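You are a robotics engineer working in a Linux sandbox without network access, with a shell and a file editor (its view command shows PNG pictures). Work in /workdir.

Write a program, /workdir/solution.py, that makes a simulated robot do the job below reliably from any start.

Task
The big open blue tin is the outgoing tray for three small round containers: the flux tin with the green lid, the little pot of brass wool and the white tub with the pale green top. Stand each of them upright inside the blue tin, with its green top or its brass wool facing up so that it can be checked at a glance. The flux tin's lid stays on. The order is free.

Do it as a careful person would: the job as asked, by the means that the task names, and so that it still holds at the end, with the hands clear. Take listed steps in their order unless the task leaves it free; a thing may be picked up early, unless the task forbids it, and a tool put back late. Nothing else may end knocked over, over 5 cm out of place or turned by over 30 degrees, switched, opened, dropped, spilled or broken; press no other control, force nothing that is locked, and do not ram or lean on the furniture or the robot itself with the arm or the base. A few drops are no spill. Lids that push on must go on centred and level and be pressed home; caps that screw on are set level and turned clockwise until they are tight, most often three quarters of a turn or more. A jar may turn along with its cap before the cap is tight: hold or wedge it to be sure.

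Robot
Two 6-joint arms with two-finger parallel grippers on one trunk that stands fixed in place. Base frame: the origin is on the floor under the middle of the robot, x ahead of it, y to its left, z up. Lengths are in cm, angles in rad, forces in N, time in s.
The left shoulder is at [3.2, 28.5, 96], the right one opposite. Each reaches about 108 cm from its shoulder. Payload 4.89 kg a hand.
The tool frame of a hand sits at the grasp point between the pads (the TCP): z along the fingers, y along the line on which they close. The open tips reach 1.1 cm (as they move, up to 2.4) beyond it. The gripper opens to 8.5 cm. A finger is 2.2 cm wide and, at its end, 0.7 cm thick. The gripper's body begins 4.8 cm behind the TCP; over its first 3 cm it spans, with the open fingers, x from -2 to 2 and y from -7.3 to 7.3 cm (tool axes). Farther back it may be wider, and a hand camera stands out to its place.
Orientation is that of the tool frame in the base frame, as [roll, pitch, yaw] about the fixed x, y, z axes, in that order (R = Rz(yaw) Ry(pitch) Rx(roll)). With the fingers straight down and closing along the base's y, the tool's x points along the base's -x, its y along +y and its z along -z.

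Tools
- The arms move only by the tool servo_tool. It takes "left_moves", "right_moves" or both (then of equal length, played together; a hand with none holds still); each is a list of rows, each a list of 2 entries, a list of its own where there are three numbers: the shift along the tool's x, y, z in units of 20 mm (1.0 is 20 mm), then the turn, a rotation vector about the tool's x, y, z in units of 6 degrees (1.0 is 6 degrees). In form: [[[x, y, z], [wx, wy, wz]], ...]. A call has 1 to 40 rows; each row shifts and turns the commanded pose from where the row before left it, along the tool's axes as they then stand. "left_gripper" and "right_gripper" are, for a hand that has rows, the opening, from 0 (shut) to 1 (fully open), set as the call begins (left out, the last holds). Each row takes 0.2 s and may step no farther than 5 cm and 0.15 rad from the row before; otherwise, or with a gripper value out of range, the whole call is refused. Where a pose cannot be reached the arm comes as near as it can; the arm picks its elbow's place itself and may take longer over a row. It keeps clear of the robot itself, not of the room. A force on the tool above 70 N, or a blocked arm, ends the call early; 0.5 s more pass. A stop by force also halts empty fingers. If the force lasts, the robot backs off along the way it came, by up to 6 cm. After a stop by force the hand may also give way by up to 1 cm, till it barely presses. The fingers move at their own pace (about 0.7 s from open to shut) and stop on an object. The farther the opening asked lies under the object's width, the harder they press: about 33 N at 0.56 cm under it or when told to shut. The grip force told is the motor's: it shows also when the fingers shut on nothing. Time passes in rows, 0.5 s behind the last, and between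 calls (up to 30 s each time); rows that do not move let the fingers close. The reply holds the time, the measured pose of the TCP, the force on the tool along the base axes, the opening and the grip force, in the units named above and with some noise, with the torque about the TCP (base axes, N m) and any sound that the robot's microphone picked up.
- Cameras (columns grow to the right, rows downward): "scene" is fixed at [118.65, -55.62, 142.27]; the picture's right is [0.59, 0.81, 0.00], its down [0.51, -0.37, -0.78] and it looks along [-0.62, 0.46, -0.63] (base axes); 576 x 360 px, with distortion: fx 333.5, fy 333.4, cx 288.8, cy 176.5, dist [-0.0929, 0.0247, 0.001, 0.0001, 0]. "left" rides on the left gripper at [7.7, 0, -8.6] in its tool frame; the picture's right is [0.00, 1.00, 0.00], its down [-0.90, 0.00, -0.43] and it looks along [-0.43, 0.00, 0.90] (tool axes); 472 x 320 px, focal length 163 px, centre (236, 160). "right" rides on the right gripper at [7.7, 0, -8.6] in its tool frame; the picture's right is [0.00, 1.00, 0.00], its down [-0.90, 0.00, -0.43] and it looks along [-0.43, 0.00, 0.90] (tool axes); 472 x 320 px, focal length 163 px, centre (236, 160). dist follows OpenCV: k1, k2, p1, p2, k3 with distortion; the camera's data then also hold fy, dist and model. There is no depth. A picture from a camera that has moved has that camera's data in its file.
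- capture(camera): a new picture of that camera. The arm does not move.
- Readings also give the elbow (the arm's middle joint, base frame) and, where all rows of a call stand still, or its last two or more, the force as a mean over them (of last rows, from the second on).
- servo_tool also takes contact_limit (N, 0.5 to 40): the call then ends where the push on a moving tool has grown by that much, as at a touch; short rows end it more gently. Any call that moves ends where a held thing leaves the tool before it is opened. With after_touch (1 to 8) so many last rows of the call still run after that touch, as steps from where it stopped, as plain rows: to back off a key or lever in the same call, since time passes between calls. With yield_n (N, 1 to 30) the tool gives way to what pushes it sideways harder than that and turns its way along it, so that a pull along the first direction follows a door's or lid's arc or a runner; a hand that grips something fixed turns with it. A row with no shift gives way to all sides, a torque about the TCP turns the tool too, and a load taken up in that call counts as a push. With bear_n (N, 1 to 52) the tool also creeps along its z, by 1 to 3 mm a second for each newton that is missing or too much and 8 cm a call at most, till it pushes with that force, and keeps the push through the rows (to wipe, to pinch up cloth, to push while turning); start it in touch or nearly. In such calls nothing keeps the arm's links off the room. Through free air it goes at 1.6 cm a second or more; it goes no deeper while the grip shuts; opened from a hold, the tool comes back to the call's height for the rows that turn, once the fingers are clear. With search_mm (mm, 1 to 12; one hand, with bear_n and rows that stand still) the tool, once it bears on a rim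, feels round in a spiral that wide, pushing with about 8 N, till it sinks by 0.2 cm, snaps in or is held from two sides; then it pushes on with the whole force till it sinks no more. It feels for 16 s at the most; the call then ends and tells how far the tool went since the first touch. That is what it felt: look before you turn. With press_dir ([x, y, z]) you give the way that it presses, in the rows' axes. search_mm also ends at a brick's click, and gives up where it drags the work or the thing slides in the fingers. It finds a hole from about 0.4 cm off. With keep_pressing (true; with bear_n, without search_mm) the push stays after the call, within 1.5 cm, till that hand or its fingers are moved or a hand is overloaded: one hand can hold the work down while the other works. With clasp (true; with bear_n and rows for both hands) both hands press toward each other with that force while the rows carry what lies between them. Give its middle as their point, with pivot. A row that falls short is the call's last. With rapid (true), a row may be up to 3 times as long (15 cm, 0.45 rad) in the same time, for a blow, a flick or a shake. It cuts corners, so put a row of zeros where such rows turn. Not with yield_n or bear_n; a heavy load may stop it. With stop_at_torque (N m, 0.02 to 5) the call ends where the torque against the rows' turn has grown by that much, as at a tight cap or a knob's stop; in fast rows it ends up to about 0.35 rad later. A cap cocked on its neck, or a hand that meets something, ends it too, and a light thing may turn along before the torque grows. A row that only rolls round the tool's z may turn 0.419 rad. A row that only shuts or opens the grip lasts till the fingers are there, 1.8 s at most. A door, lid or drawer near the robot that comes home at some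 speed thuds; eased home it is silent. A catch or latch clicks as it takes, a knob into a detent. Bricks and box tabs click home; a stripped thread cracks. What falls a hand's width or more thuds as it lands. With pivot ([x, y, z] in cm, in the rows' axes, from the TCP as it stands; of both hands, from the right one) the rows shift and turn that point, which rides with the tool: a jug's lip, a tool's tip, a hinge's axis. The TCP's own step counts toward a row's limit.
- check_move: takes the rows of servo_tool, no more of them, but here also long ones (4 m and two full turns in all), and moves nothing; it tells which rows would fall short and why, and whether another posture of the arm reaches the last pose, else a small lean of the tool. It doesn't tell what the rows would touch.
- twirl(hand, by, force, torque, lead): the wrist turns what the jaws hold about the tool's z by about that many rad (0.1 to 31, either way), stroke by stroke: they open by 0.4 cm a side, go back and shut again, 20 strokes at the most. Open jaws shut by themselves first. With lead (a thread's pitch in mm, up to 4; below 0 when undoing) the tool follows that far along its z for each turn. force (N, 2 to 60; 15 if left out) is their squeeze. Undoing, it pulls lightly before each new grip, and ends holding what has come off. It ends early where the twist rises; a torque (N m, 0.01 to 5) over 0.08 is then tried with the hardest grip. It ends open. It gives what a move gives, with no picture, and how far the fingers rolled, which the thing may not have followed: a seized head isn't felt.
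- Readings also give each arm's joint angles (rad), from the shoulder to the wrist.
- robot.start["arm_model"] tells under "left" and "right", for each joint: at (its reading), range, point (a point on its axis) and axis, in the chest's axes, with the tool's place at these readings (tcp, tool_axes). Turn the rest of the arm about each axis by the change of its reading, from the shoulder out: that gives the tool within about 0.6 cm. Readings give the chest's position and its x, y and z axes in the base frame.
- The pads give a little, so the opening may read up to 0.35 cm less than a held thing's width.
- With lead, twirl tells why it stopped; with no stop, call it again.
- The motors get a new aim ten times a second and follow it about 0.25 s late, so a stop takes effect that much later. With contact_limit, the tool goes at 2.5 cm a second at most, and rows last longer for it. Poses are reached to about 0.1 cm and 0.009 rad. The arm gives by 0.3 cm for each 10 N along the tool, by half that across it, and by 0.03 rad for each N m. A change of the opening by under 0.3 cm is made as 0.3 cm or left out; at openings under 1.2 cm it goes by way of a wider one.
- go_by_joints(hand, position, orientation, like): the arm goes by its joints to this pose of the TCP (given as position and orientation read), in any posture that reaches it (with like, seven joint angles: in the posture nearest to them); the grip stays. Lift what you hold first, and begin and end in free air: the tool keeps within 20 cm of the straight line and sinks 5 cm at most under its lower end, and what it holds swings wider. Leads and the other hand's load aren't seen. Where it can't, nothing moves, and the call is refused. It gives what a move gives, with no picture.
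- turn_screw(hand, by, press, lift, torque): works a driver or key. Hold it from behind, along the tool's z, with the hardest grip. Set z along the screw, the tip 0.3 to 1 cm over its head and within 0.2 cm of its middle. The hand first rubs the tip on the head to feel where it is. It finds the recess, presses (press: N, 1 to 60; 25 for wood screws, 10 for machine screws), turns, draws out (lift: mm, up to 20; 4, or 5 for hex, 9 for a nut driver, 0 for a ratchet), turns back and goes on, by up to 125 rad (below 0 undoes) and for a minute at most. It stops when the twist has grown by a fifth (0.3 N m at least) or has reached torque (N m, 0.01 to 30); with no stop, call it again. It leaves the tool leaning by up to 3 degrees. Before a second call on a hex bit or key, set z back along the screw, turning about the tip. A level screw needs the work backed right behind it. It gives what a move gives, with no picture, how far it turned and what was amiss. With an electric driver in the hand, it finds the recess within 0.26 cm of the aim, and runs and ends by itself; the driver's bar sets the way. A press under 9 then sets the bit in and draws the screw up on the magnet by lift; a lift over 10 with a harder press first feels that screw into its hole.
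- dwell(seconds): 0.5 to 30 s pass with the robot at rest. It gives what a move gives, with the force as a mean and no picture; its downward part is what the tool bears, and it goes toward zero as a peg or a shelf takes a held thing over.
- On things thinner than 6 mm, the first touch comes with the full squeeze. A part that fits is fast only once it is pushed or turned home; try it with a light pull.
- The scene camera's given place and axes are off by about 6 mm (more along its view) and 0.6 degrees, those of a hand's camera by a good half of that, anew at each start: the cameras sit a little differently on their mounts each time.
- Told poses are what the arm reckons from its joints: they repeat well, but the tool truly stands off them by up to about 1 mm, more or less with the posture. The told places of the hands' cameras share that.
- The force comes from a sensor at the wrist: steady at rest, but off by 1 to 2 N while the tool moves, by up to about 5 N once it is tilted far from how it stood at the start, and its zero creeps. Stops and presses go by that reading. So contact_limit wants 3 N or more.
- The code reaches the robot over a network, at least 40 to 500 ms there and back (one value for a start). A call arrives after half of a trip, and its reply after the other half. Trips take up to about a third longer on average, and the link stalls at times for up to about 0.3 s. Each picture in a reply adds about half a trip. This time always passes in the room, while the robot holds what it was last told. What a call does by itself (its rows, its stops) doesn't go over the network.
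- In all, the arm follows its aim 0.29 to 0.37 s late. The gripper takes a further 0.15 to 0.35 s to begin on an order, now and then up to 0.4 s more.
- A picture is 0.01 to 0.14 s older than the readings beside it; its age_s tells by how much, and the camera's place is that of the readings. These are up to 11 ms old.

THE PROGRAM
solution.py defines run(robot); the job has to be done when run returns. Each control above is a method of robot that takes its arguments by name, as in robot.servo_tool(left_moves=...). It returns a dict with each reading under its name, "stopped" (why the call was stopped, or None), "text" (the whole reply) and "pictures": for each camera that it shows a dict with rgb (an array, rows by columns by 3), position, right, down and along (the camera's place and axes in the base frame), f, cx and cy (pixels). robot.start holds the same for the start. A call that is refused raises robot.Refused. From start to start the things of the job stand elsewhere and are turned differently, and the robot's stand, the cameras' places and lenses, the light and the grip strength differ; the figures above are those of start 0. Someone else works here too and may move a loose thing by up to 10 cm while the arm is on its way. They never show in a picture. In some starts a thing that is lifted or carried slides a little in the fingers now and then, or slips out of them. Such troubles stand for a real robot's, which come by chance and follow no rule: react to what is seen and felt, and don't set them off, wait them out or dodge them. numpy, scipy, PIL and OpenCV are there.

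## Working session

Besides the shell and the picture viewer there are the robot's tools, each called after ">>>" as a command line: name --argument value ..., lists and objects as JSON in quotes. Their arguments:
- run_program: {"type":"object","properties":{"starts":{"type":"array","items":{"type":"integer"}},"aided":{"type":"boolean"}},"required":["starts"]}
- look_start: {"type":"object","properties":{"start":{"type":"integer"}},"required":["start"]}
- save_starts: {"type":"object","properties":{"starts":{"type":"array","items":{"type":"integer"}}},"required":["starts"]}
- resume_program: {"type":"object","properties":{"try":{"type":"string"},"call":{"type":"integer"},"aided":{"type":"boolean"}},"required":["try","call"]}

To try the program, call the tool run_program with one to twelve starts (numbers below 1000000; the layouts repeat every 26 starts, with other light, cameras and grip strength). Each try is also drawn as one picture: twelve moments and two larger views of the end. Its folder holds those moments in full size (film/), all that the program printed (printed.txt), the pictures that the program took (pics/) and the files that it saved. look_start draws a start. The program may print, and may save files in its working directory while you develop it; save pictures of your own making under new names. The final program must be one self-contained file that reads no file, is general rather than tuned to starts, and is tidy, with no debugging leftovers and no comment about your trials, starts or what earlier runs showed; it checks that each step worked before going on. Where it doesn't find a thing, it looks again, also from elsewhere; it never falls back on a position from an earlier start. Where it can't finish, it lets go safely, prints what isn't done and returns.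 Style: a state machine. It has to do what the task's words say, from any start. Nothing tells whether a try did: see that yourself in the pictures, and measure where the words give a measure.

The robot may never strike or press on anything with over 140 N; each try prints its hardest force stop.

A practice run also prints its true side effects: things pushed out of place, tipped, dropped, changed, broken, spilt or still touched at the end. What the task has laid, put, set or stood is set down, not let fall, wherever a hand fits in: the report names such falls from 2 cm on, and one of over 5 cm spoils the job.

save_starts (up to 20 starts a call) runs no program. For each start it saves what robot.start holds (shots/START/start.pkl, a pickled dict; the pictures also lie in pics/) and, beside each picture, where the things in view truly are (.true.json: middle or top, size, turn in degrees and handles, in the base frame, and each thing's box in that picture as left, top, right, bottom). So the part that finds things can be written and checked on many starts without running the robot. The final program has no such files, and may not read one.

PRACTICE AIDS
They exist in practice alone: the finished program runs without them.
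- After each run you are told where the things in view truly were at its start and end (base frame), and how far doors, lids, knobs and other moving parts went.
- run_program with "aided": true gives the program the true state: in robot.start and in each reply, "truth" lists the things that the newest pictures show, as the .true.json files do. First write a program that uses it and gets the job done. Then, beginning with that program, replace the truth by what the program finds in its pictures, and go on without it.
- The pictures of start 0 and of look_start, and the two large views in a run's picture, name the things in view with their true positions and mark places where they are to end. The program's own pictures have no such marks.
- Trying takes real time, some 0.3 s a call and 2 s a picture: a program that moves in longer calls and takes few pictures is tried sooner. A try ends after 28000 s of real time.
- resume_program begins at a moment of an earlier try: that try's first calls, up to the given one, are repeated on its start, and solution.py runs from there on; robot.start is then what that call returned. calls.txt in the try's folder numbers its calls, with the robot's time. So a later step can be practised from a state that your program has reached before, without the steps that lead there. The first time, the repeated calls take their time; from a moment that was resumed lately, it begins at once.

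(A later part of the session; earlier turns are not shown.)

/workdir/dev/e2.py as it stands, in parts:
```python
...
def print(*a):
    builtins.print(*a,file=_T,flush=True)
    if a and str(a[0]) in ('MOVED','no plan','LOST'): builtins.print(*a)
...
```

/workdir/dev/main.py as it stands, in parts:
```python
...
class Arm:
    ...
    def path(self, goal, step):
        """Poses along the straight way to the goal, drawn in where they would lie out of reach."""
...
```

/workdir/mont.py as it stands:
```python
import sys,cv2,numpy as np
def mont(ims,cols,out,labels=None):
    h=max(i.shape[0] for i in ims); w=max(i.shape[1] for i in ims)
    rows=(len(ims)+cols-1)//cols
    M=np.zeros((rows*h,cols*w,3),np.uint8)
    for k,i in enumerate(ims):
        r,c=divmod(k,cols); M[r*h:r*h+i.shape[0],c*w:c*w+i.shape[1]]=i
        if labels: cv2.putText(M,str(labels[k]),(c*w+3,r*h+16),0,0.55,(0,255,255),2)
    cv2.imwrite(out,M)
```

>>> run_program --starts '[3,5,6,8,10,12,13,14,16,18,19,20]' --aided true

```text
start 3: the program ran to its end; ended at 157 s after 75 calls; force stops 0; side effects: none; picture: runs/007_start3/film.png
truly, at the start (base frame, cm): flux tin middle [93.3, -12.7, 76.9], turned -45.0 degrees; spares tin middle [69.5, -2.1, 80.2], turned -138.0 degrees; brass wool tip cleaner middle [54.0, 21.1, 77.2], turned 1.0 degrees; tub of degreasing paste middle [99.5, -22.3, 77.2], turned -113.0 degrees; six volt battery middle [54.4, 39.6, 81.3], turned -48.0 degrees; brass wool middle [54.0, 21.1, 78.1], slid to -0.0 (shut 0.0, open 1.1); six volt battery middle [59.0, 43.6, 81.3], turned -44.0 degrees; black meter lead middle [66.6, 28.8, 76.3]; voltmeter dial middle [76.8, 27.3, 79.3], turned to 0.0 degrees (shut 0.0, open 90.0); six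 volt battery middle [63.5, 47.5, 81.3], turned -40.0 degrees; blue voltmeter middle [77.8, 28.3, 77.4], turned -45.0 degrees; black meter clip middle [75.3, 36.4, 76.6], turned -45.0 degrees; red meter lead middle [77.7, 14.6, 76.3]; red meter probe middle [83.0, 22.9, 76.6], turned -135.0 degrees; bulb cap middle [93.3, 41.1, 84.9], turned -45.0 degrees
truly, at the end (base frame, cm): spares tin middle [69.5, -2.1, 80.2], turned -138.0 degrees; brass wool tip cleaner middle [68.4, -6.7, 77.6], turned 80.0 degrees; tub of degreasing paste middle [66.3, 1.2, 77.6], turned -36.0 degrees; six volt battery middle [54.4, 39.6, 81.3], turned -48.0 degrees; six volt battery middle [59.0, 43.6, 81.3], turned -44.0 degrees; six volt battery middle [63.5, 47.5, 81.3], turned -40.0 degrees; black meter lead middle [66.6, 28.8, 76.3]; voltmeter dial middle [76.8, 27.3, 79.3], turned to 0.0 degrees (shut 0.0, open 90.0); black meter clip middle [75.3, 36.4, 76.6], turned -45.0 degrees; blue voltmeter middle [77.8, 28.3, 77.4], turned -45.0 degrees; brass wool middle [68.4, -6.7, 78.5], slid to -0.0 (shut 0.0, open 1.1)
truly, parts that move: brass wool slides from 0 (shut) to 11 (open) mm: -0 at the start, -0 to -0 on the way, -0 at the end; voltmeter dial turns from 0 (shut) to 90 (open) degrees: 0 at the start, 0 to 0 on the way, 0 at the end; new power switch button slides from 0 (shut) to 3 (open) mm: -0 at the start, -0 to -0 on the way, -0 at the end; worn power switch button slides from 0 (shut) to 3 (open) mm: -0 at the start, -0 to -0 on the way, -0 at the end
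Done: stand the white tub in the blue tin.
Done: stand the flux tin in the blue tin.
Done: stand the pot of brass wool in the blue tin.
surv insp OK OK OK choo fini

start 5: the program ran to its end; ended at 148 s after 81 calls; force stops 0; side effects: none; picture: runs/007_start5/film.png
truly, at the start (base frame, cm): spares tin middle [73.6, -8.0, 80.2], turned -36.0 degrees; brass wool tip cleaner middle [57.2, 7.7, 77.2], turned 55.0 degrees; tub of degreasing paste middle [92.0, -36.5, 77.2], turned 149.0 degrees; brass wool middle [57.2, 7.7, 78.1], slid to -0.0 (shut 0.0, open 1.1); voltmeter dial middle [76.8, 27.3, 79.3], turned to 0.0 degrees (shut 0.0, open 90.0); red meter lead middle [77.7, 14.6, 76.3]; black meter lead middle [66.6, 28.9, 76.3]; blue voltmeter middle [77.8, 28.3, 77.4], turned -45.0 degrees; red meter probe middle [83.0, 22.9, 76.6], turned -135.0 degrees; six volt battery middle [54.4, 39.6, 81.3], turned -48.0 degrees; black meter clip middle [75.3, 36.4, 76.6], turned -45.0 degrees; six volt battery middle [59.0, 43.6, 81.3], turned -44.0 degrees; six volt battery middle [63.5, 47.5, 81.3], turned -40.0 degrees; bulb cap middle [93.3, 41.1, 84.9], turned -45.0 degrees; bulb cap middle [88.7, 45.6, 84.9], turned -45.0 degrees; unfinished LED bulb middle [93.3, 41.1, 80.9], turned -45.0 degrees
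truly, at the end (base frame, cm): spares tin middle [73.6, -8.0, 80.2], turned -36.0 degrees; brass wool tip cleaner middle [70.7, -12.4, 77.6], turned 90.0 degrees; tub of degreasing paste middle [72.5, -3.8, 77.6], turned -156.0 degrees; six volt battery middle [54.4, 39.6, 81.3], turned -48.0 degrees; six volt battery middle [59.0, 43.6, 81.3], turned -44.0 degrees; six volt battery middle [63.5, 47.5, 81.3], turned -40.0 degrees; black meter lead middle [66.6, 28.9, 76.3]; voltmeter dial middle [76.8, 27.3, 79.3], turned to 0.0 degrees (shut 0.0, open 90.0); black meter clip middle [75.3, 36.4, 76.6], turned -45.0 degrees; brass wool middle [70.7, -12.4, 78.5], slid to -0.0 (shut 0.0, open 1.1); blue voltmeter middle [77.8, 28.3, 77.4], turned -45.0 degrees
truly, parts that move: brass wool slides from 0 (shut) to 11 (open) mm: -0 at the start, -0 to -0 on the way, -0 at the end; voltmeter dial turns from 0 (shut) to 90 (open) degrees: 0 at the start, 0 to 0 on the way, 0 at the end; torch slider slides from 0 (shut) to 7 (open) mm: 0 at the start, 0 to 0 on the way, 0 at the end; new power switch button slides from 0 (shut) to 3 (open) mm: -0 at the start, -0 to -0 on the way, -0 at the end
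Done: stand the white tub in the blue tin.
Done: stand the flux tin in the blue tin.
Done: stand the pot of brass wool in the blue tin.
surv insp choo hove OK OK choo hove OK choo fini

start 6: the program ran to its end; ended at 170 s after 79 calls; force stops 0; side effects: none; picture: runs/007_start6/film.png
truly, at the start (base frame, cm): flux tin middle [86.3, -12.7, 76.9], turned -45.0 degrees; spares tin middle [68.2, -6.9, 80.2], turned -135.0 degrees; brass wool tip cleaner middle [50.7, 20.7, 77.2], turned 153.0 degrees; tub of degreasing paste middle [81.4, -23.8, 77.2], turned 96.0 degrees; voltmeter dial middle [69.7, 27.3, 79.3], turned to 0.0 degrees (shut 0.0, open 90.0); blue voltmeter middle [70.7, 28.3, 77.4], turned -45.0 degrees; brass wool middle [50.7, 20.7, 78.1], slid to -0.0 (shut 0.0, open 1.1); black meter lead middle [59.5, 28.8, 76.3]; red meter lead middle [70.7, 14.6, 76.3]; red meter probe middle [75.9, 22.9, 76.6], turned -135.0 degrees; black meter clip middle [68.2, 36.4, 76.6], turned -45.0 degrees; six volt battery middle [47.4, 39.6, 81.3], turned -48.0 degrees; six volt battery middle [51.9, 43.6, 81.3], turned -44.0 degrees; six volt battery middle [56.4, 47.5, 81.3], turned -40.0 degrees; bulb cap middle [86.2, 41.1, 84.9], turned -45.0 degrees; bulb cap middle [81.7, 45.6, 84.9], turned -45.0 degrees
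truly, at the end (base frame, cm): spares tin middle [68.2, -6.9, 80.2], turned -135.0 degrees; brass wool tip cleaner middle [73.4, -7.7, 77.6], turned -37.0 degrees; tub of degreasing paste middle [66.0, -3.8, 77.6], turned 166.0 degrees; six volt battery middle [47.4, 39.6, 81.3], turned -48.0 degrees; six volt battery middle [51.9, 43.6, 81.3], turned -44.0 degrees; six volt battery middle [56.4, 47.5, 81.3], turned -40.0 degrees; black meter lead middle [59.5, 28.8, 76.3]; voltmeter dial middle [69.7, 27.3, 79.3], turned to 0.0 degrees (shut 0.0, open 90.0); black meter clip middle [68.2, 36.4, 76.6], turned -45.0 degrees; blue voltmeter middle [70.7, 28.3, 77.4], turned -45.0 degrees; flux tin lid middle [67.1, -12.0, 78.0], turned 85.0 degrees; red meter lead middle [70.7, 14.6, 76.3]; red meter probe middle [75.9, 22.9, 76.6], turned -135.0 degrees; bulb cap middle [81.7, 45.6, 84.9], turned -45.0 degrees
truly, parts that move: voltmeter dial turns from 0 (shut) to 90 (open) degrees: 0 at the start, 0 to 0 on the way, 0 at the end; brass wool slides from 0 (shut) to 11 (open) mm: -0 at the start, -0 to -0 on the way, -0 at the end; new power switch button slides from 0 (shut) to 3 (open) mm: -0 at the start, -0 to -0 on the way, -0 at the end
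Done: stand the white tub in the blue tin.
Done: stand the flux tin in the blue tin.
Done: stand the pot of brass wool in the blue tin.
surv insp OK OK choo hove OK choo fini

start 8: the program ran to its end; ended at 153 s after 75 calls; force stops 0; side effects: none; picture: runs/007_start8/film.png
truly, at the start (base frame, cm): flux tin middle [93.3, -12.7, 76.9], turned -45.0 degrees; spares tin middle [73.5, -3.1, 80.2], turned 33.0 degrees; brass wool tip cleaner middle [52.9, 8.5, 77.2], turned 126.0 degrees; tub of degreasing paste middle [93.3, -33.7, 77.2], turned 24.0 degrees; brass wool middle [52.9, 8.5, 78.1], slid to -0.0 (shut 0.0, open 1.1); black meter lead middle [66.6, 28.8, 76.3]; voltmeter dial middle [76.8, 27.3, 79.3], turned to 0.0 degrees (shut 0.0, open 90.0); six volt battery middle [54.4, 39.6, 81.3], turned -48.0 degrees; red meter lead middle [77.7, 14.6, 76.3]; blue voltmeter middle [77.8, 28.3, 77.4], turned -45.0 degrees; six volt battery middle [59.0, 43.6, 81.3], turned -44.0 degrees; red meter probe middle [83.0, 22.9, 76.6], turned -135.0 degrees; black meter clip middle [75.3, 36.4, 76.6], turned -45.0 degrees; six volt battery middle [63.5, 47.5, 81.3], turned -40.0 degrees
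truly, at the end (base frame, cm): spares tin middle [73.5, -3.1, 80.2], turned 33.0 degrees; brass wool tip cleaner middle [71.2, -7.6, 77.6], turned -180.0 degrees; tub of degreasing paste middle [72.6, 0.8, 77.6], turned 73.0 degrees; six volt battery middle [54.4, 39.6, 81.3], turned -48.0 degrees; six volt battery middle [59.0, 43.6, 81.3], turned -44.0 degrees; six volt battery middle [63.5, 47.5, 81.3], turned -40.0 degrees; black meter lead middle [66.6, 28.8, 76.3]; voltmeter dial middle [76.8, 27.3, 79.3], turned to 0.0 degrees (shut 0.0, open 90.0); black meter clip middle [75.3, 36.4, 76.6], turned -45.0 degrees; blue voltmeter middle [77.8, 28.3, 77.4], turned -45.0 degrees
truly, parts that move: brass wool slides from 0 (shut) to 11 (open) mm: -0 at the start, -0 to -0 on the way, -0 at the end; voltmeter dial turns from 0 (shut) to 90 (open) degrees: 0 at the start, 0 to 0 on the way, 0 at the end; torch slider slides from 0 (shut) to 7 (open) mm: 0 at the start, 0 to 0 on the way, 0 at the end; new power switch button slides from 0 (shut) to 3 (open) mm: -0 at the start, -0 to -0 on the way, -0 at the end
Done: stand the white tub in the blue tin.
Done: stand the flux tin in the blue tin.
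Done: stand the pot of brass wool in the blue tin.
surv insp OK OK OK choo fini

start 10: the program ran to its end; ended at 234 s after 140 calls; force stops 0; side effects: none; picture: runs/007_start10/film.png
truly, at the start (base frame, cm): flux tin middle [86.3, -12.7, 76.9], turned -45.0 degrees; spares tin middle [60.5, -2.3, 80.2], turned 132.0 degrees; brass wool tip cleaner middle [35.2, 12.6, 77.2], turned 80.0 degrees; tub of degreasing paste middle [83.7, -27.7, 77.2], turned -131.0 degrees; voltmeter dial middle [69.7, 27.3, 79.3], turned to 0.0 degrees (shut 0.0, open 90.0); black meter lead middle [59.5, 28.8, 76.3]; brass wool middle [35.2, 12.6, 78.1], slid to -0.0 (shut 0.0, open 1.1); red meter lead middle [70.7, 14.6, 76.3]; blue voltmeter middle [70.7, 28.3, 77.4], turned -45.0 degrees; six volt battery middle [47.4, 39.6, 81.3], turned -48.0 degrees; red meter probe middle [75.9, 22.9, 76.6], turned -135.0 degrees; six volt battery middle [51.9, 43.6, 81.3], turned -44.0 degrees; black meter clip middle [68.2, 36.4, 76.6], turned -45.0 degrees; six volt battery middle [56.4, 47.5, 81.3], turned -40.0 degrees
truly, at the end (base frame, cm): flux tin middle [55.4, -0.9, 77.3], turned -155.0 degrees; spares tin middle [60.5, -2.3, 80.2], turned 132.0 degrees; brass wool tip cleaner middle [60.2, -7.3, 77.6], turned 173.0 degrees; tub of degreasing paste middle [83.8, -28.9, 77.2], turned -144.0 degrees; six volt battery middle [47.4, 39.6, 81.3], turned -48.0 degrees; six volt battery middle [51.9, 43.6, 81.3], turned -44.0 degrees; six volt battery middle [56.4, 47.5, 81.3], turned -40.0 degrees; black meter lead middle [59.5, 28.8, 76.3]; voltmeter dial middle [69.7, 27.3, 79.3], turned to 0.0 degrees (shut 0.0, open 90.0); black meter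 clip middle [68.2, 36.4, 76.6], turned -45.0 degrees; blue voltmeter middle [70.7, 28.3, 77.4], turned -45.0 degrees; brass wool middle [60.2, -7.3, 78.5], slid to -0.0 (shut 0.0, open 1.1); flux tin lid middle [55.4, -0.9, 78.0], turned -155.0 degrees; red meter lead middle [70.7, 14.6, 76.3]; red meter probe middle [75.9, 22.9, 76.6], turned -135.0 degrees; bulb cap middle [81.7, 45.6, 84.9], turned -45.0 degrees
truly, parts that move: voltmeter dial turns from 0 (shut) to 90 (open) degrees: 0 at the start, 0 to 0 on the way, 0 at the end; brass wool slides from 0 (shut) to 11 (open) mm: -0 at the start, -0 to -0 on the way, -0 at the end; new power switch button slides from 0 (shut) to 3 (open) mm: -0 at the start, -0 to -0 on the way, -0 at the end; torch slider slides from 0 (shut) to 7 (open) mm: 0 at the start, 0 to 0 on the way, 0 at the end
The white tub slipped out of the fingers.
The white tub slipped out of the fingers.
NOT done: stand the white tub in the blue tin.
Done: stand the flux tin in the blue tin.
Done: stand the pot of brass wool in the blue tin.
surv insp choo hove sear choo hove sear choo hove choo hove desc choo hove desc grip lift reco sear choo hove desc choo hove desc choo hove sear choo hove choo hove desc choo hove desc grip lift reco sear OK OK choo fini

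start 12: the program ran to its end; ended at 222 s after 129 calls; force stops 0; side effects: none; picture: runs/007_start12/film.png
truly, at the start (base frame, cm): flux tin middle [89.8, -16.2, 76.9], turned -45.0 degrees; spares tin middle [65.6, -8.7, 80.2], turned -121.0 degrees; brass wool tip cleaner middle [40.7, 7.5, 77.2], turned 121.0 degrees; tub of degreasing paste middle [100.4, -37.9, 77.2], turned 9.0 degrees; black meter lead middle [63.0, 25.3, 76.3]; voltmeter dial middle [73.2, 23.8, 79.3], turned to 0.0 degrees (shut 0.0, open 90.0); six volt battery middle [50.9, 36.1, 81.3], turned -48.0 degrees; brass wool middle [40.7, 7.5, 78.1], slid to -0.0 (shut 0.0, open 1.1); six volt battery middle [55.4, 40.0, 81.3], turned -44.0 degrees; blue voltmeter middle [74.2, 24.8, 77.4], turned -45.0 degrees; red meter lead middle [74.2, 11.1, 76.3]; red meter probe middle [79.4, 19.4, 76.6], turned -135.0 degrees; black meter clip middle [71.7, 32.9, 76.6], turned -45.0 degrees; six volt battery middle [59.9, 44.0, 81.3], turned -40.0 degrees; bulb cap middle [85.2, 42.1, 84.9], turned -45.0 degrees; bulb cap middle [89.7, 37.6, 84.9], turned -45.0 degrees
truly, at the end (base frame, cm): spares tin middle [65.6, -8.7, 80.2], turned -121.0 degrees; brass wool tip cleaner middle [70.6, -8.2, 77.6], turned -55.0 degrees; tub of degreasing paste middle [62.8, -5.9, 77.6], turned 77.0 degrees; six volt battery middle [50.9, 36.1, 81.3], turned -48.0 degrees; six volt battery middle [55.4, 40.0, 81.3], turned -44.0 degrees; six volt battery middle [59.9, 44.0, 81.3], turned -40.0 degrees; black meter lead middle [63.0, 25.3, 76.3]; flux tin lid middle [65.6, -13.9, 78.0], turned 128.0 degrees; black meter clip middle [71.7, 32.9, 76.6], turned -45.0 degrees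; voltmeter dial middle [73.2, 23.8, 79.3], turned to 0.0 degrees (shut 0.0, open 90.0); blue voltmeter middle [74.2, 24.8, 77.4], turned -45.0 degrees; brass wool middle [70.6, -8.2, 78.5], slid to -0.0 (shut 0.0, open 1.1)
truly, parts that move: voltmeter dial turns from 0 (shut) to 90 (open) degrees: 0 at the start, 0 to 0 on the way, 0 at the end; brass wool slides from 0 (shut) to 11 (open) mm: -0 at the start, -0 to -0 on the way, -0 at the end; torch slider slides from 0 (shut) to 7 (open) mm: 0 at the start, 0 to 0 on the way, 0 at the end; power strip switch turns from -12 (shut) to 12 (open) degrees: 12 at the start, 12 to 12 on the way, 12 at the end; soldering iron switch turns from -12 (shut) to 12 (open) degrees: -12 at the start, -12 to -12 on the way, -12 at the end; new power switch button slides from 0 (shut) to 3 (open) mm: -0 at the start, -0 to -0 on the way, -0 at the end; worn power switch button slides from 0 (shut) to 3 (open) mm: -0 at the start, -0 to -0 on the way, -0 at the end
The white tub slipped out of the fingers.
The white tub slipped out of the fingers.
The flux tin slipped out of the fingers.
Done: stand the white tub in the blue tin.
Done: stand the flux tin in the blue tin.
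Done: stand the pot of brass wool in the blue tin.
surv insp choo hove desc grip lift carr reco sear choo hove desc grip lift reco sear OK choo hove desc grip lift reco sear OK OK choo fini

start 13: the program ran to its end; ended at 160 s after 80 calls; force stops 0; side effects: none; picture: runs/007_start13/film.png
truly, at the start (base frame, cm): flux tin middle [89.8, -16.2, 76.9], turned -45.0 degrees; spares tin middle [70.1, -6.8, 80.2], turned -31.0 degrees; brass wool tip cleaner middle [53.2, 8.8, 77.2], turned -1.0 degrees; tub of degreasing paste middle [80.4, -29.7, 77.2], turned -25.0 degrees; voltmeter dial middle [73.2, 23.8, 79.3], turned to 0.0 degrees (shut 0.0, open 90.0); red meter lead middle [74.2, 11.1, 76.3]; blue voltmeter middle [74.2, 24.8, 77.4], turned -45.0 degrees; brass wool middle [53.2, 8.8, 78.1], slid to -0.0 (shut 0.0, open 1.1); black meter lead middle [63.0, 25.3, 76.3]; red meter probe middle [79.4, 19.4, 76.6], turned -135.0 degrees; black meter clip middle [71.7, 32.9, 76.6], turned -45.0 degrees; six volt battery middle [50.9, 36.1, 81.3], turned -48.0 degrees; six volt battery middle [55.4, 40.0, 81.3], turned -44.0 degrees; six volt battery middle [59.9, 44.0, 81.3], turned -40.0 degrees; bulb cap middle [89.7, 37.6, 84.9], turned -45.0 degrees; bulb cap middle [85.2, 42.1, 84.9], turned -45.0 degrees
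truly, at the end (base frame, cm): spares tin middle [70.1, -6.8, 80.2], turned -31.0 degrees; brass wool tip cleaner middle [67.5, -11.4, 77.6], turned 53.0 degrees; tub of degreasing paste middle [69.2, -2.8, 77.6], turned 24.0 degrees; six volt battery middle [50.9, 36.1, 81.3], turned -48.0 degrees; six volt battery middle [55.4, 40.0, 81.3], turned -44.0 degrees; six volt battery middle [59.9, 44.0, 81.3], turned -40.0 degrees; black meter lead middle [63.0, 25.3, 76.3]; black meter clip middle [71.7, 32.9, 76.6], turned -45.0 degrees; voltmeter dial middle [73.2, 23.8, 79.3], turned to 0.0 degrees (shut 0.0, open 90.0); brass wool middle [67.5, -11.4, 78.5], slid to -0.0 (shut 0.0, open 1.1); blue voltmeter middle [74.2, 24.8, 77.4], turned -45.0 degrees
truly, parts that move: voltmeter dial turns from 0 (shut) to 90 (open) degrees: 0 at the start, 0 to 0 on the way, 0 at the end; brass wool slides from 0 (shut) to 11 (open) mm: -0 at the start, -0 to -0 on the way, -0 at the end; new power switch button slides from 0 (shut) to 3 (open) mm: -0 at the start, -0 to -0 on the way, -0 at the end
Done: stand the white tub in the blue tin.
Done: stand the flux tin in the blue tin.
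Done: stand the pot of brass wool in the blue tin.
surv insp choo hove OK OK OK choo fini

start 14: the program ran to its end; ended at 169 s after 88 calls; force stops 0; side effects: none; picture: runs/007_start14/film.png
truly, at the start (base frame, cm): flux tin middle [89.8, -16.2, 76.9], turned -45.0 degrees; spares tin middle [65.8, -4.3, 80.2], turned 158.0 degrees; brass wool tip cleaner middle [46.1, 9.4, 77.2], turned 121.0 degrees; tub of degreasing paste middle [98.5, -30.7, 77.2], turned -167.0 degrees; brass wool middle [46.1, 9.4, 78.1], slid to -0.0 (shut 0.0, open 1.1); black meter lead middle [63.0, 25.3, 76.3]; voltmeter dial middle [73.2, 23.8, 79.3], turned to 0.0 degrees (shut 0.0, open 90.0); six volt battery middle [50.9, 36.1, 81.3], turned -48.0 degrees; red meter lead middle [74.2, 11.1, 76.3]; flux tin lid middle [89.8, -16.2, 77.6], turned -45.0 degrees; blue voltmeter middle [74.2, 24.8, 77.4], turned -45.0 degrees; six volt battery middle [55.4, 40.0, 81.3], turned -44.0 degrees; red meter probe middle [79.4, 19.4, 76.6], turned -135.0 degrees; black meter clip middle [71.7, 32.9, 76.6], turned -45.0 degrees; six volt battery middle [59.9, 44.0, 81.3], turned -40.0 degrees
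truly, at the end (base frame, cm): flux tin middle [65.3, -9.0, 77.3], turned 104.0 degrees; spares tin middle [65.8, -4.3, 80.2], turned 158.0 degrees; brass wool tip cleaner middle [71.1, -4.0, 77.6], turned -153.0 degrees; tub of degreasing paste middle [63.0, -1.3, 77.6], turned -90.0 degrees; six volt battery middle [50.9, 36.1, 81.3], turned -48.0 degrees; six volt battery middle [55.4, 40.0, 81.3], turned -44.0 degrees; six volt battery middle [59.9, 44.0, 81.3], turned -40.0 degrees; black meter lead middle [63.0, 25.3, 76.3]; black meter clip middle [71.7, 32.9, 76.6], turned -45.0 degrees; voltmeter dial middle [73.2, 23.8, 79.3], turned to 0.0 degrees (shut 0.0, open 90.0); flux tin lid middle [65.3, -9.0, 78.0], turned 104.0 degrees; blue voltmeter middle [74.2, 24.8, 77.4], turned -45.0 degrees
truly, parts that move: brass wool slides from 0 (shut) to 11 (open) mm: -0 at the start, -0 to -0 on the way, -0 at the end; voltmeter dial turns from 0 (shut) to 90 (open) degrees: 0 at the start, 0 to 0 on the way, 0 at the end; new power switch button slides from 0 (shut) to 3 (open) mm: -0 at the start, -0 to -0 on the way, -0 at the end; torch slider slides from 0 (shut) to 7 (open) mm: 0 at the start, 0 to 0 on the way, 0 at the end; worn power switch button slides from 0 (shut) to 3 (open) mm: -0 at the start, -0 to -0 on the way, -0 at the end; fan speed slider slides from 0 (shut) to 5 (open) mm: 0 at the start, 0 to 0 on the way, 0 at the end
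Done: stand the white tub in the blue tin.
Done: stand the flux tin in the blue tin.
Done: stand the pot of brass wool in the blue tin.
surv insp choo hove OK OK choo hove choo hove desc OK choo fini

start 16: the program ran to its end; ended at 165 s after 82 calls; force stops 0; side effects: none; picture: runs/007_start16/film.png
truly, at the start (base frame, cm): flux tin middle [86.3, -12.7, 76.9], turned -45.0 degrees; spares tin middle [60.9, -2.8, 80.2], turned 75.0 degrees; brass wool tip cleaner middle [48.9, 15.4, 77.2], turned -50.0 degrees; tub of degreasing paste middle [89.7, -27.6, 77.2], turned -24.0 degrees; brass wool middle [48.9, 15.4, 78.1], slid to -0.0 (shut 0.0, open 1.1); voltmeter dial middle [69.7, 27.3, 79.3], turned to 0.0 degrees (shut 0.0, open 90.0); red meter lead middle [70.7, 14.6, 76.3]; black meter lead middle [59.5, 28.8, 76.3]; blue voltmeter middle [70.7, 28.3, 77.4], turned -45.0 degrees; red meter probe middle [75.9, 22.9, 76.6], turned -135.0 degrees; six volt battery middle [47.4, 39.6, 81.3], turned -48.0 degrees; black meter clip middle [68.2, 36.4, 76.6], turned -45.0 degrees; six volt battery middle [51.9, 43.6, 81.3], turned -44.0 degrees; flux tin lid middle [86.3, -12.7, 77.6], turned -45.0 degrees; six volt battery middle [56.4, 47.5, 81.3], turned -40.0 degrees; bulb cap middle [86.2, 41.1, 84.9], turned -45.0 degrees
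truly, at the end (base frame, cm): flux tin middle [59.0, -7.6, 77.3], turned 80.0 degrees; spares tin middle [60.9, -2.8, 80.2], turned 75.0 degrees; brass wool tip cleaner middle [65.8, -3.2, 77.6], turned 115.0 degrees; tub of degreasing paste middle [58.4, 0.6, 77.6], turned 31.0 degrees; six volt battery middle [47.4, 39.6, 81.3], turned -48.0 degrees; six volt battery middle [51.9, 43.6, 81.3], turned -44.0 degrees; six volt battery middle [56.4, 47.5, 81.3], turned -40.0 degrees; black meter lead middle [59.5, 28.8, 76.3]; voltmeter dial middle [69.7, 27.3, 79.3], turned to 0.0 degrees (shut 0.0, open 90.0); black meter clip middle [68.2, 36.4, 76.6], turned -45.0 degrees; blue voltmeter middle [70.7, 28.3, 77.4], turned -45.0 degrees; flux tin lid middle [59.0, -7.6, 78.0], turned 80.0 degrees; red meter lead middle [70.7, 14.6, 76.3]; red meter probe middle [75.9, 22.9, 76.6], turned -135.0 degrees; bulb cap middle [81.7, 45.6, 84.9], turned -45.0 degrees; brass wool middle [65.8, -3.2, 78.5], slid to -0.0 (shut 0.0, open 1.1)
truly, parts that move: brass wool slides from 0 (shut) to 11 (open) mm: -0 at the start, -0 to -0 on the way, -0 at the end; voltmeter dial turns from 0 (shut) to 90 (open) degrees: 0 at the start, 0 to 0 on the way, 0 at the end; new power switch button slides from 0 (shut) to 3 (open) mm: -0 at the start, -0 to -0 on the way, -0 at the end; worn power switch button slides from 0 (shut) to 3 (open) mm: -0 at the start, -0 to -0 on the way, -0 at the end
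Done: stand the white tub in the blue tin.
Done: stand the flux tin in the blue tin.
Done: stand the pot of brass wool in the blue tin.
surv insp OK OK choo hove desc OK choo fini

start 18: the program ran to its end; ended at 169 s after 90 calls; force stops 0; side effects: none; picture: runs/007_start18/film.png
truly, at the start (base frame, cm): spares tin middle [61.2, 2.0, 80.2], turned 142.0 degrees; brass wool tip cleaner middle [47.4, 17.5, 77.2], turned 169.0 degrees; tub of degreasing paste middle [84.0, -18.8, 77.2], turned 34.0 degrees; brass wool middle [47.4, 17.5, 78.1], slid to -0.0 (shut 0.0, open 1.1); six volt battery middle [50.9, 43.2, 81.3], turned -48.0 degrees; black meter lead middle [63.0, 32.4, 76.3]; six volt battery middle [55.4, 47.1, 81.3], turned -44.0 degrees; voltmeter dial middle [73.2, 30.9, 79.3], turned to 0.0 degrees (shut 0.0, open 90.0); blue voltmeter middle [74.2, 31.8, 77.4], turned -45.0 degrees; six volt battery middle [59.9, 51.1, 81.3], turned -40.0 degrees; red meter lead middle [74.2, 18.2, 76.3]; black meter clip middle [71.7, 39.9, 76.6], turned -45.0 degrees; red meter probe middle [79.4, 26.4, 76.6], turned -135.0 degrees
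truly, at the end (base frame, cm): spares tin middle [61.2, 2.0, 80.2], turned 142.0 degrees; brass wool tip cleaner middle [66.0, 2.9, 77.6], turned -20.0 degrees; tub of degreasing paste middle [57.7, 4.4, 77.6], turned -131.0 degrees; six volt battery middle [50.9, 43.2, 81.3], turned -48.0 degrees; six volt battery middle [55.4, 47.1, 81.3], turned -44.0 degrees; black meter lead middle [63.0, 32.4, 76.3]; six volt battery middle [59.9, 51.1, 81.3], turned -40.0 degrees; voltmeter dial middle [73.2, 30.9, 79.3], turned to 0.0 degrees (shut 0.0, open 90.0); black meter clip middle [71.7, 39.9, 76.6], turned -45.0 degrees; blue voltmeter middle [74.2, 31.8, 77.4], turned -45.0 degrees; flux tin lid middle [60.9, -2.6, 78.0], turned 120.0 degrees; red meter lead middle [74.2, 18.2, 76.3]; red meter probe middle [79.4, 26.4, 76.6], turned -135.0 degrees
truly, parts that move: brass wool slides from 0 (shut) to 11 (open) mm: -0 at the start, -0 to -0 on the way, -0 at the end; voltmeter dial turns from 0 (shut) to 90 (open) degrees: 0 at the start, 0 to 0 on the way, 0 at the end; new power switch button slides from 0 (shut) to 3 (open) mm: -0 at the start, -0 to -0 on the way, -0 at the end; torch slider slides from 0 (shut) to 7 (open) mm: 0 at the start, 0 to 0 on the way, 0 at the end
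Done: stand the white tub in the blue tin.
Done: stand the flux tin in the blue tin.
Done: stand the pot of brass wool in the blue tin.
surv insp choo hove sear choo hove sear OK OK choo hove OK choo fini

start 19: the program ran to its end; ended at 291 s after 166 calls; force stops 0; side effects: none; picture: runs/007_start19/film.png
truly, at the start (base frame, cm): flux tin middle [89.8, -9.2, 76.9], turned -45.0 degrees; spares tin middle [65.2, 0.5, 80.2], turned 61.0 degrees; brass wool tip cleaner middle [47.2, 16.8, 77.2], turned -120.0 degrees; tub of degreasing paste middle [94.5, -20.0, 77.2], turned 31.0 degrees; black meter lead middle [63.0, 32.4, 76.3]; six volt battery middle [50.9, 43.2, 81.3], turned -48.0 degrees; brass wool middle [47.2, 16.8, 78.1], slid to -0.0 (shut 0.0, open 1.1); voltmeter dial middle [73.2, 30.9, 79.3], turned to 0.0 degrees (shut 0.0, open 90.0); six volt battery middle [55.4, 47.1, 81.3], turned -44.0 degrees; blue voltmeter middle [74.2, 31.8, 77.4], turned -45.0 degrees; black meter clip middle [71.7, 39.9, 76.6], turned -45.0 degrees; red meter lead middle [74.2, 18.2, 76.3]; six volt battery middle [59.9, 51.1, 81.3], turned -40.0 degrees; red meter probe middle [79.4, 26.4, 76.6], turned -135.0 degrees; bulb cap middle [85.2, 49.2, 84.9], turned -45.0 degrees; bulb cap middle [89.7, 44.7, 84.9], turned -45.0 degrees
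truly, at the end (base frame, cm): flux tin middle [64.3, -4.7, 77.3], turned 97.0 degrees; spares tin middle [65.2, 0.5, 80.2], turned 61.0 degrees; brass wool tip cleaner middle [70.3, 0.0, 77.6], turned 55.0 degrees; tub of degreasing paste middle [62.3, 3.3, 77.6], turned -111.0 degrees; six volt battery middle [50.9, 43.2, 81.3], turned -48.0 degrees; six volt battery middle [55.4, 47.1, 81.3], turned -44.0 degrees; black meter lead middle [63.0, 32.4, 76.3]; six volt battery middle [59.9, 51.1, 81.3], turned -40.0 degrees; voltmeter dial middle [73.2, 30.9, 79.3], turned to 0.0 degrees (shut 0.0, open 90.0); black meter clip middle [71.7, 39.9, 76.6], turned -45.0 degrees; blue voltmeter middle [74.2, 31.8, 77.4], turned -45.0 degrees; flux tin lid middle [64.3, -4.7, 78.0], turned 97.0 degrees; red meter lead middle [74.2, 18.2, 76.3]; red meter probe middle [79.4, 26.4, 76.6], turned -135.0 degrees
truly, parts that move: brass wool slides from 0 (shut) to 11 (open) mm: -0 at the start, -0 to -0 on the way, -0 at the end; voltmeter dial turns from 0 (shut) to 90 (open) degrees: 0 at the start, 0 to 0 on the way, 0 at the end; new power switch button slides from 0 (shut) to 3 (open) mm: -0 at the start, -0 to -0 on the way, -0 at the end; worn power switch button slides from 0 (shut) to 3 (open) mm: -0 at the start, -0 to -0 on the way, -0 at the end; torch slider slides from 0 (shut) to 7 (open) mm: 0 at the start, 0 to 0 on the way, 0 at the end; soldering iron switch turns from -12 (shut) to 12 (open) degrees: -12 at the start, -12 to -12 on the way, -12 at the end
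The white tub slipped out of the fingers.
The white tub slipped out of the fingers.
The white tub slipped out of the fingers.
The flux tin slipped out of the fingers.
Done: stand the white tub in the blue tin.
Done: stand the flux tin in the blue tin.
Done: stand the pot of brass wool in the blue tin.
surv insp choo hove desc grip lift reco sear choo hove desc choo hove desc grip lift reco sear choo hove desc choo hove desc grip lift carr reco sear choo hove sear OK choo hove desc grip lift reco sear OK OK choo fini

start 20: the program ran to its end; ended at 216 s after 110 calls; force stops 0; side effects: none; picture: runs/007_start20/film.png
truly, at the start (base frame, cm): flux tin middle [93.3, -12.7, 76.9], turned -45.0 degrees; spares tin middle [66.5, -4.9, 80.2], turned 57.0 degrees; brass wool tip cleaner middle [51.8, 7.3, 77.2], turned -175.0 degrees; tub of degreasing paste middle [89.0, -32.9, 77.2], turned 29.0 degrees; six volt battery middle [54.4, 39.6, 81.3], turned -48.0 degrees; brass wool middle [51.8, 7.3, 78.1], slid to -0.0 (shut 0.0, open 1.1); black meter lead middle [66.6, 28.9, 76.3]; six volt battery middle [59.0, 43.6, 81.3], turned -44.0 degrees; voltmeter dial middle [76.8, 27.3, 79.3], turned to 0.0 degrees (shut 0.0, open 90.0); blue voltmeter middle [77.8, 28.3, 77.4], turned -45.0 degrees; six volt battery middle [63.5, 47.5, 81.3], turned -40.0 degrees; red meter lead middle [77.7, 14.6, 76.3]; black meter clip middle [75.3, 36.4, 76.6], turned -45.0 degrees; red meter probe middle [83.0, 22.9, 76.6], turned -135.0 degrees
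truly, at the end (base frame, cm): spares tin middle [66.5, -4.9, 80.2], turned 57.0 degrees; brass wool tip cleaner middle [65.3, -9.5, 77.6], turned -165.0 degrees; tub of degreasing paste middle [64.9, -1.3, 77.6], turned 84.0 degrees; six volt battery middle [54.4, 39.6, 81.3], turned -48.0 degrees; six volt battery middle [59.0, 43.6, 81.3], turned -44.0 degrees; six volt battery middle [63.5, 47.5, 81.3], turned -40.0 degrees; black meter lead middle [66.6, 28.9, 76.3]; brass wool middle [65.3, -9.5, 78.5], slid to -0.0 (shut 0.0, open 1.1); voltmeter dial middle [76.8, 27.3, 79.3], turned to 0.0 degrees (shut 0.0, open 90.0); black meter clip middle [75.3, 36.4, 76.6], turned -45.0 degrees; blue voltmeter middle [77.8, 28.3, 77.4], turned -45.0 degrees
truly, parts that move: brass wool slides from 0 (shut) to 11 (open) mm: -0 at the start, -0 to -0 on the way, -0 at the end; voltmeter dial turns from 0 (shut) to 90 (open) degrees: 0 at the start, 0 to 0 on the way, 0 at the end; torch slider slides from 0 (shut) to 7 (open) mm: 0 at the start, 0 to 0 on the way, 0 at the end; new power switch button slides from 0 (shut) to 3 (open) mm: -0 at the start, -0 to -0 on the way, -0 at the end
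The flux tin slipped out of the fingers.
The pot of brass wool slipped out of the fingers.
Done: stand the white tub in the blue tin.
Done: stand the flux tin in the blue tin.
Done: stand the pot of brass wool in the blue tin.
surv insp OK choo hove desc grip lift reco sear OK choo hove desc grip lift reco sear OK choo fini
```

```bash
cd /workdir && grep -E "^[A-Z]|find tub within (12|20|3)|grasp|stopped|pic" runs/007_start10/trace.txt | cut -c1-150 | awk '/^   pic/{p=$2;next} /find/{print "   #"p,$0;next} {print}' | sed -n 3,75p; grep -h "NO \[" runs/00[67]_*/trace.txt | grep -v "within 60" | wc -l; grep "NO \[" runs/00[67]_*/trace.txt | grep -v "within 60" | grep -v start10
```

```text
CHOOSE -
   grasp tub right [75. 25.] (4.0, 8.5, 76.0)
HOVER tub
   #4      find tub within 12 score 0.12 NO [ 83.68 -27.48] err [-0.02  0.22] z 76.0 tilt 0
SEARCH tub
   #5      find tub within 20 score 0.12 NO [ 83.7 -27.2] err [-0.   0.5] z 76.0 tilt 0
   #6      find tub within 20 score 1.07 ok [ 83.7 -28.2] err [-0.  -0.5] z 76.0 tilt 0
CHOOSE tub
   grasp tub right [270.  25.] (4.0, 8.5, 76.0)
HOVER tub
   #7      find tub within 12 score 0.18 NO [ 83.7  -27.92] err [-0.   -0.22] z 76.0 tilt 0
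SEARCH tub
   #8      find tub within 20 score 1.06 ok [ 83.7 -28.2] err [-0.  -0.5] z 76.0 tilt 0
CHOOSE tub
   grasp tub right [295.  25.] (4.0, 8.5, 76.0)
HOVER tub
   #9      find tub within 12 score 0.63 ok [ 83.84 -27.92] err [ 0.14 -0.22] z 76.0 tilt 0
CHOOSE tub
   grasp tub right [295.  25.] (4.0, 8.5, 76.0)
HOVER tub
   #10      find tub within 12 score 0.73 ok [ 83.84 -27.92] err [ 0.14 -0.22] z 76.0 tilt 0
DESCEND tub
   #11      find tub within 12 score 0.17 NO [ 83.84 -27.8 ] err [ 0.14 -0.1 ] z 76.0 tilt 0
CHOOSE tub
   grasp tub right [325.  25.] (4.0, 8.5, 76.0)
HOVER tub
   #12      find tub within 12 score 0.86 ok [ 83.98 -27.78] err [ 0.28 -0.08] z 76.0 tilt 0
DESCEND tub
   #13      find tub within 12 score 0.44 ok [ 83.98 -27.78] err [ 0.28 -0.08] z 76.0 tilt 0
   #14      find tub within 12 score 0.51 ok [ 83.74 -27.78] err [ 0.04 -0.08] z 76.0 tilt 0
GRIP tub
   #15      find tub within 3 score 0.86 ok [ 83.74 -27.78] err [0.04 0.02] z 76.0 tilt 0
LIFT tub
   right n=9 t=58.7 [ 83.62 -27.67  87.15] h-35 l25 slack 19.5 F [0.3, -1.1, -1.6] w 7.04 gf 0.0 stopped in row 7 (right hand): the held thing left th
RECOVER tub
SEARCH tub
   #16      find tub within 20 score 0.96 ok [ 83.83 -28.47] err [ 0.43 -0.27] z 76.0 tilt 0
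CHOOSE tub
   grasp tub right [325.  25.] (4.0, 8.5, 76.0)
HOVER tub
   #17      find tub within 12 score 0.81 ok [ 83.69 -28.33] err [ 0.29 -0.13] z 76.0 tilt 0
DESCEND tub
   #18      find tub within 12 score 0.71 ok [ 83.69 -28.33] err [ 0.29 -0.13] z 76.0 tilt 0
   #19      find tub within 12 score 0.38 NO [ 83.45 -28.33] err [ 0.05 -0.13] z 76.0 tilt 0
CHOOSE tub
   grasp tub right [350.  25.] (4.0, 8.5, 76.0)
HOVER tub
   #20      find tub within 12 score 0.89 ok [ 83.69 -28.19] err [0.29 0.01] z 76.0 tilt 0
DESCEND tub
   #21      find tub within 12 score 0.53 ok [ 83.69 -28.19] err [0.29 0.01] z 76.0 tilt 0
   #22      find tub within 12 score 0.34 NO [ 83.45 -28.31] err [ 0.05 -0.11] z 76.0 tilt 0
CHOOSE tub
   grasp tub right [240.  25.] (4.0, 8.5, 76.0)
HOVER tub
   #23      find tub within 12 score 0.17 NO [ 83.26 -28.33] err [-0.14 -0.13] z 76.0 tilt 0
SEARCH tub
   #24      find tub within 20 score 1.02 ok [ 83.29 -28.79] err [-0.11 -0.59] z 76.0 tilt 0
CHOOSE tub
   grasp tub right [155.  25.] (4.0, 8.5, 76.0)
HOVER tub
CHOOSE tub
   grasp tub right [125.  25.] (4.0, 8.5, 76.0)
HOVER tub
   #25      find tub within 12 score 0.81 ok [ 83.29 -27.8 ] err [-0.11  0.4 ] z 76.0 tilt 0
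DESCEND tub
   #26      find tub within 12 score 0.15 NO [ 83.41 -27.92] err [0.01 0.28] z 76.0 tilt 0
CHOOSE tub
   grasp tub right [45. 25.] (4.0, 8.5, 76.0)
HOVER tub
   #27      find tub within 12 score 0.57 ok [ 83.57 -27.94] err [0.17 0.26] z 76.0 tilt 0
DESCEND tub
   #28      find tub within 12 score 0.59 ok [ 83.69 -27.94] err [0.29 0.26] z 76.0 tilt 0
   #29      find tub within 12 score 0.57 ok [ 83.45 -28.06] err [0.05 0.14] z 76.0 tilt 0
24
runs/007_start13/trace.txt:     find flux within 7 score 0.48 NO [75.02 -8.86] err [-0.18  0.34] z 76.4 tilt 0
runs/007_start13/trace.txt:     find tub within 12 score 0.05 NO [67.17  1.65] err [-2.03  4.45] z 76.3 tilt 0
runs/007_start14/trace.txt:     find tub within 12 score 0.06 NO [62.26  2.58] err [-0.74  3.88] z 76.3 tilt 0
runs/007_start18/trace.txt:     find tub within 12 score 0.30 NO [ 83.96 -18.34] err [-0.04  0.46] z 76.0 tilt 0
runs/007_start18/trace.txt:     find tub within 20 score 0.12 NO [ 84.1 -18.4] err [0.1 0.4] z 76.0 tilt 0
runs/007_start18/trace.txt:     find tub within 12 score 0.12 NO [ 83.96 -19.06] err [-0.04 -0.26] z 76.0 tilt 0
runs/007_start19/trace.txt:     find tub within 12 score 0.31 NO [ 94.63 -19.97] err [0.03 0.03] z 76.0 tilt 0
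runs/007_start19/trace.txt:     find tub within 20 score 0.12 NO [ 82.63 -20.13] err [0.13 0.17] z 76.0 tilt 0
runs/007_start19/trace.txt:     find tub within 12 score 0.12 NO [ 82.63 -20.25] err [0.13 0.05] z 76.0 tilt 0
runs/007_start19/trace.txt:     find flux within 12 score 0.25 NO [90.08 -9.23] err [ 0.28 -0.03] z 76.0 tilt 0
runs/007_start19/trace.txt:     find tub within 12 score 0.03 NO [68.85  4.03] err [6.55 0.73] z 76.3 tilt 0
runs/007_start20/trace.txt:     find tub within 12 score 0.11 NO [64.94 -1.36] err [ 0.04 -0.06] z 76.3 tilt 0
runs/007_start20/trace.txt:     find tub within 12 score 0.33 NO [64.94 -1.36] err [ 0.04 -0.06] z 76.3 tilt 0
runs/007_start5/trace.txt:     find tub within 12 score 0.32 NO [72.93 -3.8 ] err [0.43 0.  ] z 76.3 tilt 0
runs/007_start5/trace.txt:     find tub within 12 score 0.29 NO [72.95 -3.8 ] err [0.45 0.  ] z 76.3 tilt 0
```

```bash
cd /workdir && cat > dev/show.py <<'E'
import sys,pickle; sys.path[:0]=['/workdir']
from mont import *
ims=[];lab=[]
for a in sys.argv[2:]:
    r,idx=a.split(':'); L=pickle.load(open(f'/workdir/runs/{r}/log.pkl','rb'))
    for i in idx.split(','):
        l=L[int(i)]; ims.append(np.ascontiguousarray(l['pic']['rgb'][...,::-1])); lab.append(f"{r[-4:]} #{i} {l['tag']} "+' '.join(f'{f[0][:2]}{f[3]:.2f}' for f in l['finds'][:2]))
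mont(ims,min(len(ims),3),'/workdir/v/'+sys.argv[1]+'.png',lab)
E
python3 dev/show.py a 007_start10:4,5,6,8,9,10
```

```text
(no output)
```

View /workdir/v/a.png

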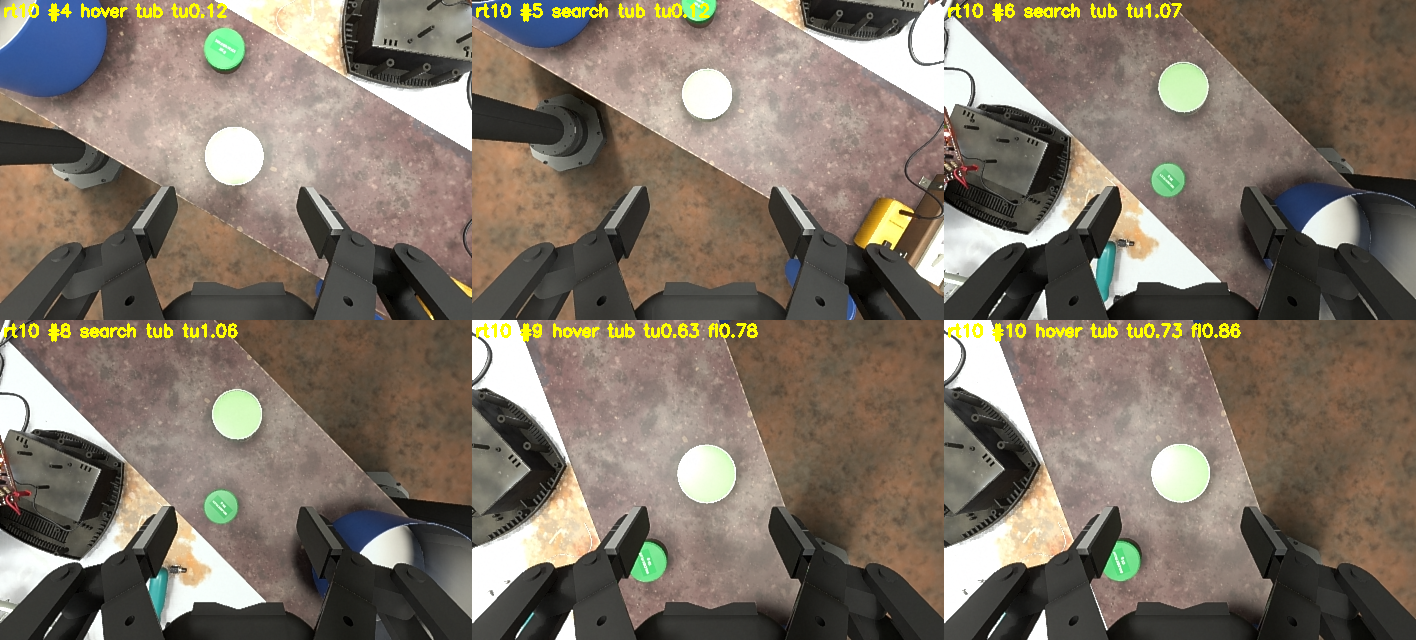

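```bash
cd /workdir && grep -A4 "right \[155" runs/007_start10/trace.txt | cut -c1-200; grep -B3 "right \[155" runs/007_start10/trace.txt | cut -c1-200;grep -h "stopped" runs/00[67]_*/trace.txt | grep -v "changed by as much" | cut -c1-150; python3 - <<'E'
import pickle,glob
for f in sorted(glob.glob('runs/00[67]_*/log.pkl')):
    for i,l in enumerate(pickle.load(open(f,'rb'))):
        for n,near,w,s,xy in l['finds']:
            if w<50 and 'start10' not in f and (n=='flux' and s<.65 or n=='pot' and s<.42 or n=='tray' and s<.3 or n=='tub' and s<.4): print(f[5:-8],i,l['tag'],n,round(s,2),end=' | ')
E
```

```text
   grasp tub right [155.  25.] (4.0, 8.5, 76.0)
HOVER tub
   right n=15 t=99.1 [ 85.03 -16.04  94.05] h-107 l25 slack -0.1 F [-1.1, 0.8, -2.1] w 8.53 gf 0.0 
CHOOSE tub
   grasp tub right [125.  25.] (4.0, 8.5, 76.0)
   pic 24 right
     find tub within 20 score 1.02 ok [ 83.29 -28.79] err [-0.11 -0.59] z 76.0 tilt 0
CHOOSE tub
   grasp tub right [155.  25.] (4.0, 8.5, 76.0)
   right n=8 t=89.5 [92.95 -5.28 86.11] h-40 l25 slack 1.6 F [-0.3, 0.1, -0.7] w 4.85 gf 0.0 stopped in row 6 (right hand): the held thing left the to
   right n=8 t=117.4 [92.25 -7.38 90.36] h-40 l25 slack 2.7 F [0.1, -0.2, -0.4] w 4.85 gf 0.1 stopped in row 8 (right hand): the held thing left the t
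   right n=9 t=58.7 [ 83.62 -27.67  87.15] h-35 l25 slack 19.5 F [0.3, -1.1, -1.6] w 7.04 gf 0.0 stopped in row 7 (right hand): the held thing left th
   right n=9 t=130.0 [ 83.44 -28.12  88.55] h45 l25 slack 20.9 F [0.4, -1.0, 0.7] w 7.04 gf 0.1 stopped in row 8 (right hand): the held thing left the
   right n=11 t=34.4 [ 75.97 -20.64  91.44] h126 l25 slack 12.5 F [0.5, 1.0, 0.6] w 6.99 gf 0.1 stopped in row 11 (right hand): the held thing left th
   right n=9 t=56.7 [ 80.24 -23.89  90.41] h125 l25 slack 9.1 F [0.0, 0.7, 0.9] w 7.03 gf 0.2 stopped in row 9 (right hand): the held thing left the t
   right n=8 t=116.7 [ 89.9  -16.69  87.52] h115 l25 slack 1.4 F [0.4, 0.6, 0.4] w 4.85 gf 0.1 stopped in row 7 (right hand): the held thing left the 
   right n=9 t=30.3 [ 94.63 -20.08  84.07] h70 l25 slack 6.2 F [0.0, -0.6, 0.5] w 7.05 gf 0.1 stopped in row 5 (right hand): the held thing left the t
   right n=9 t=66.9 [ 94.57 -20.08  86.16] h40 l25 slack 9.5 F [0.2, -0.5, 0.2] w 6.99 gf 0.0 stopped in row 6 (right hand): the held thing left the t
   right n=11 t=104.0 [ 79.64 -17.95  90.89] h75 l25 slack 18.5 F [0.5, -0.9, 0.3] w 6.99 gf 0.1 stopped in row 5 (right hand): the held thing left th
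   right n=8 t=182.4 [90.03 -9.73 90.46] h105 l25 slack 1.3 F [0.3, -1.0, 0.7] w 4.85 gf 0.1 stopped in row 8 (right hand): the held thing left the to
   right n=9 t=78.3 [ 93.43 -13.35  90.55] h95 l25 slack 0.8 F [0.4, 0.6, 0.9] w 4.85 gf 0.1 stopped in row 9 (right hand): the held thing left the to
   left n=8 t=159.8 [52.    7.7  86.07] h-115 l25 slack 35.2 F [0.5, 0.3, 0.6] w 5.2 gf 0.1 stopped in row 6 (left hand): the held thing left the tool
006_start24 20 grip pot pot 0.41 | 007_start13 16 inspect flux flux 0.48 | 007_start13 18 hover pot tub 0.05 | 007_start14 18 hover pot tub 0.06 | 007_start18 4 hover tub tub 0.3 | 007_start18 5 search tub tub 0.12 | 007_start18 7 hover tub tub 0.12 | 007_start19 10 descend tub tub 0.31 | 007_start19 22 search tub tub 0.12 | 007_start19 24 hover tub tub 0.12 | 007_start19 26 hover tub flux 0.25 | 007_start19 43 hover pot tub 0.03 | 007_start20 21 hover pot tub 0.11 | 007_start20 26 hover pot tub 0.33 | 007_start5 16 inspect flux flux 0.58 | 007_start5 17 hover pot tub 0.32 | 007_start5 18 hover pot tub 0.29 | 
```

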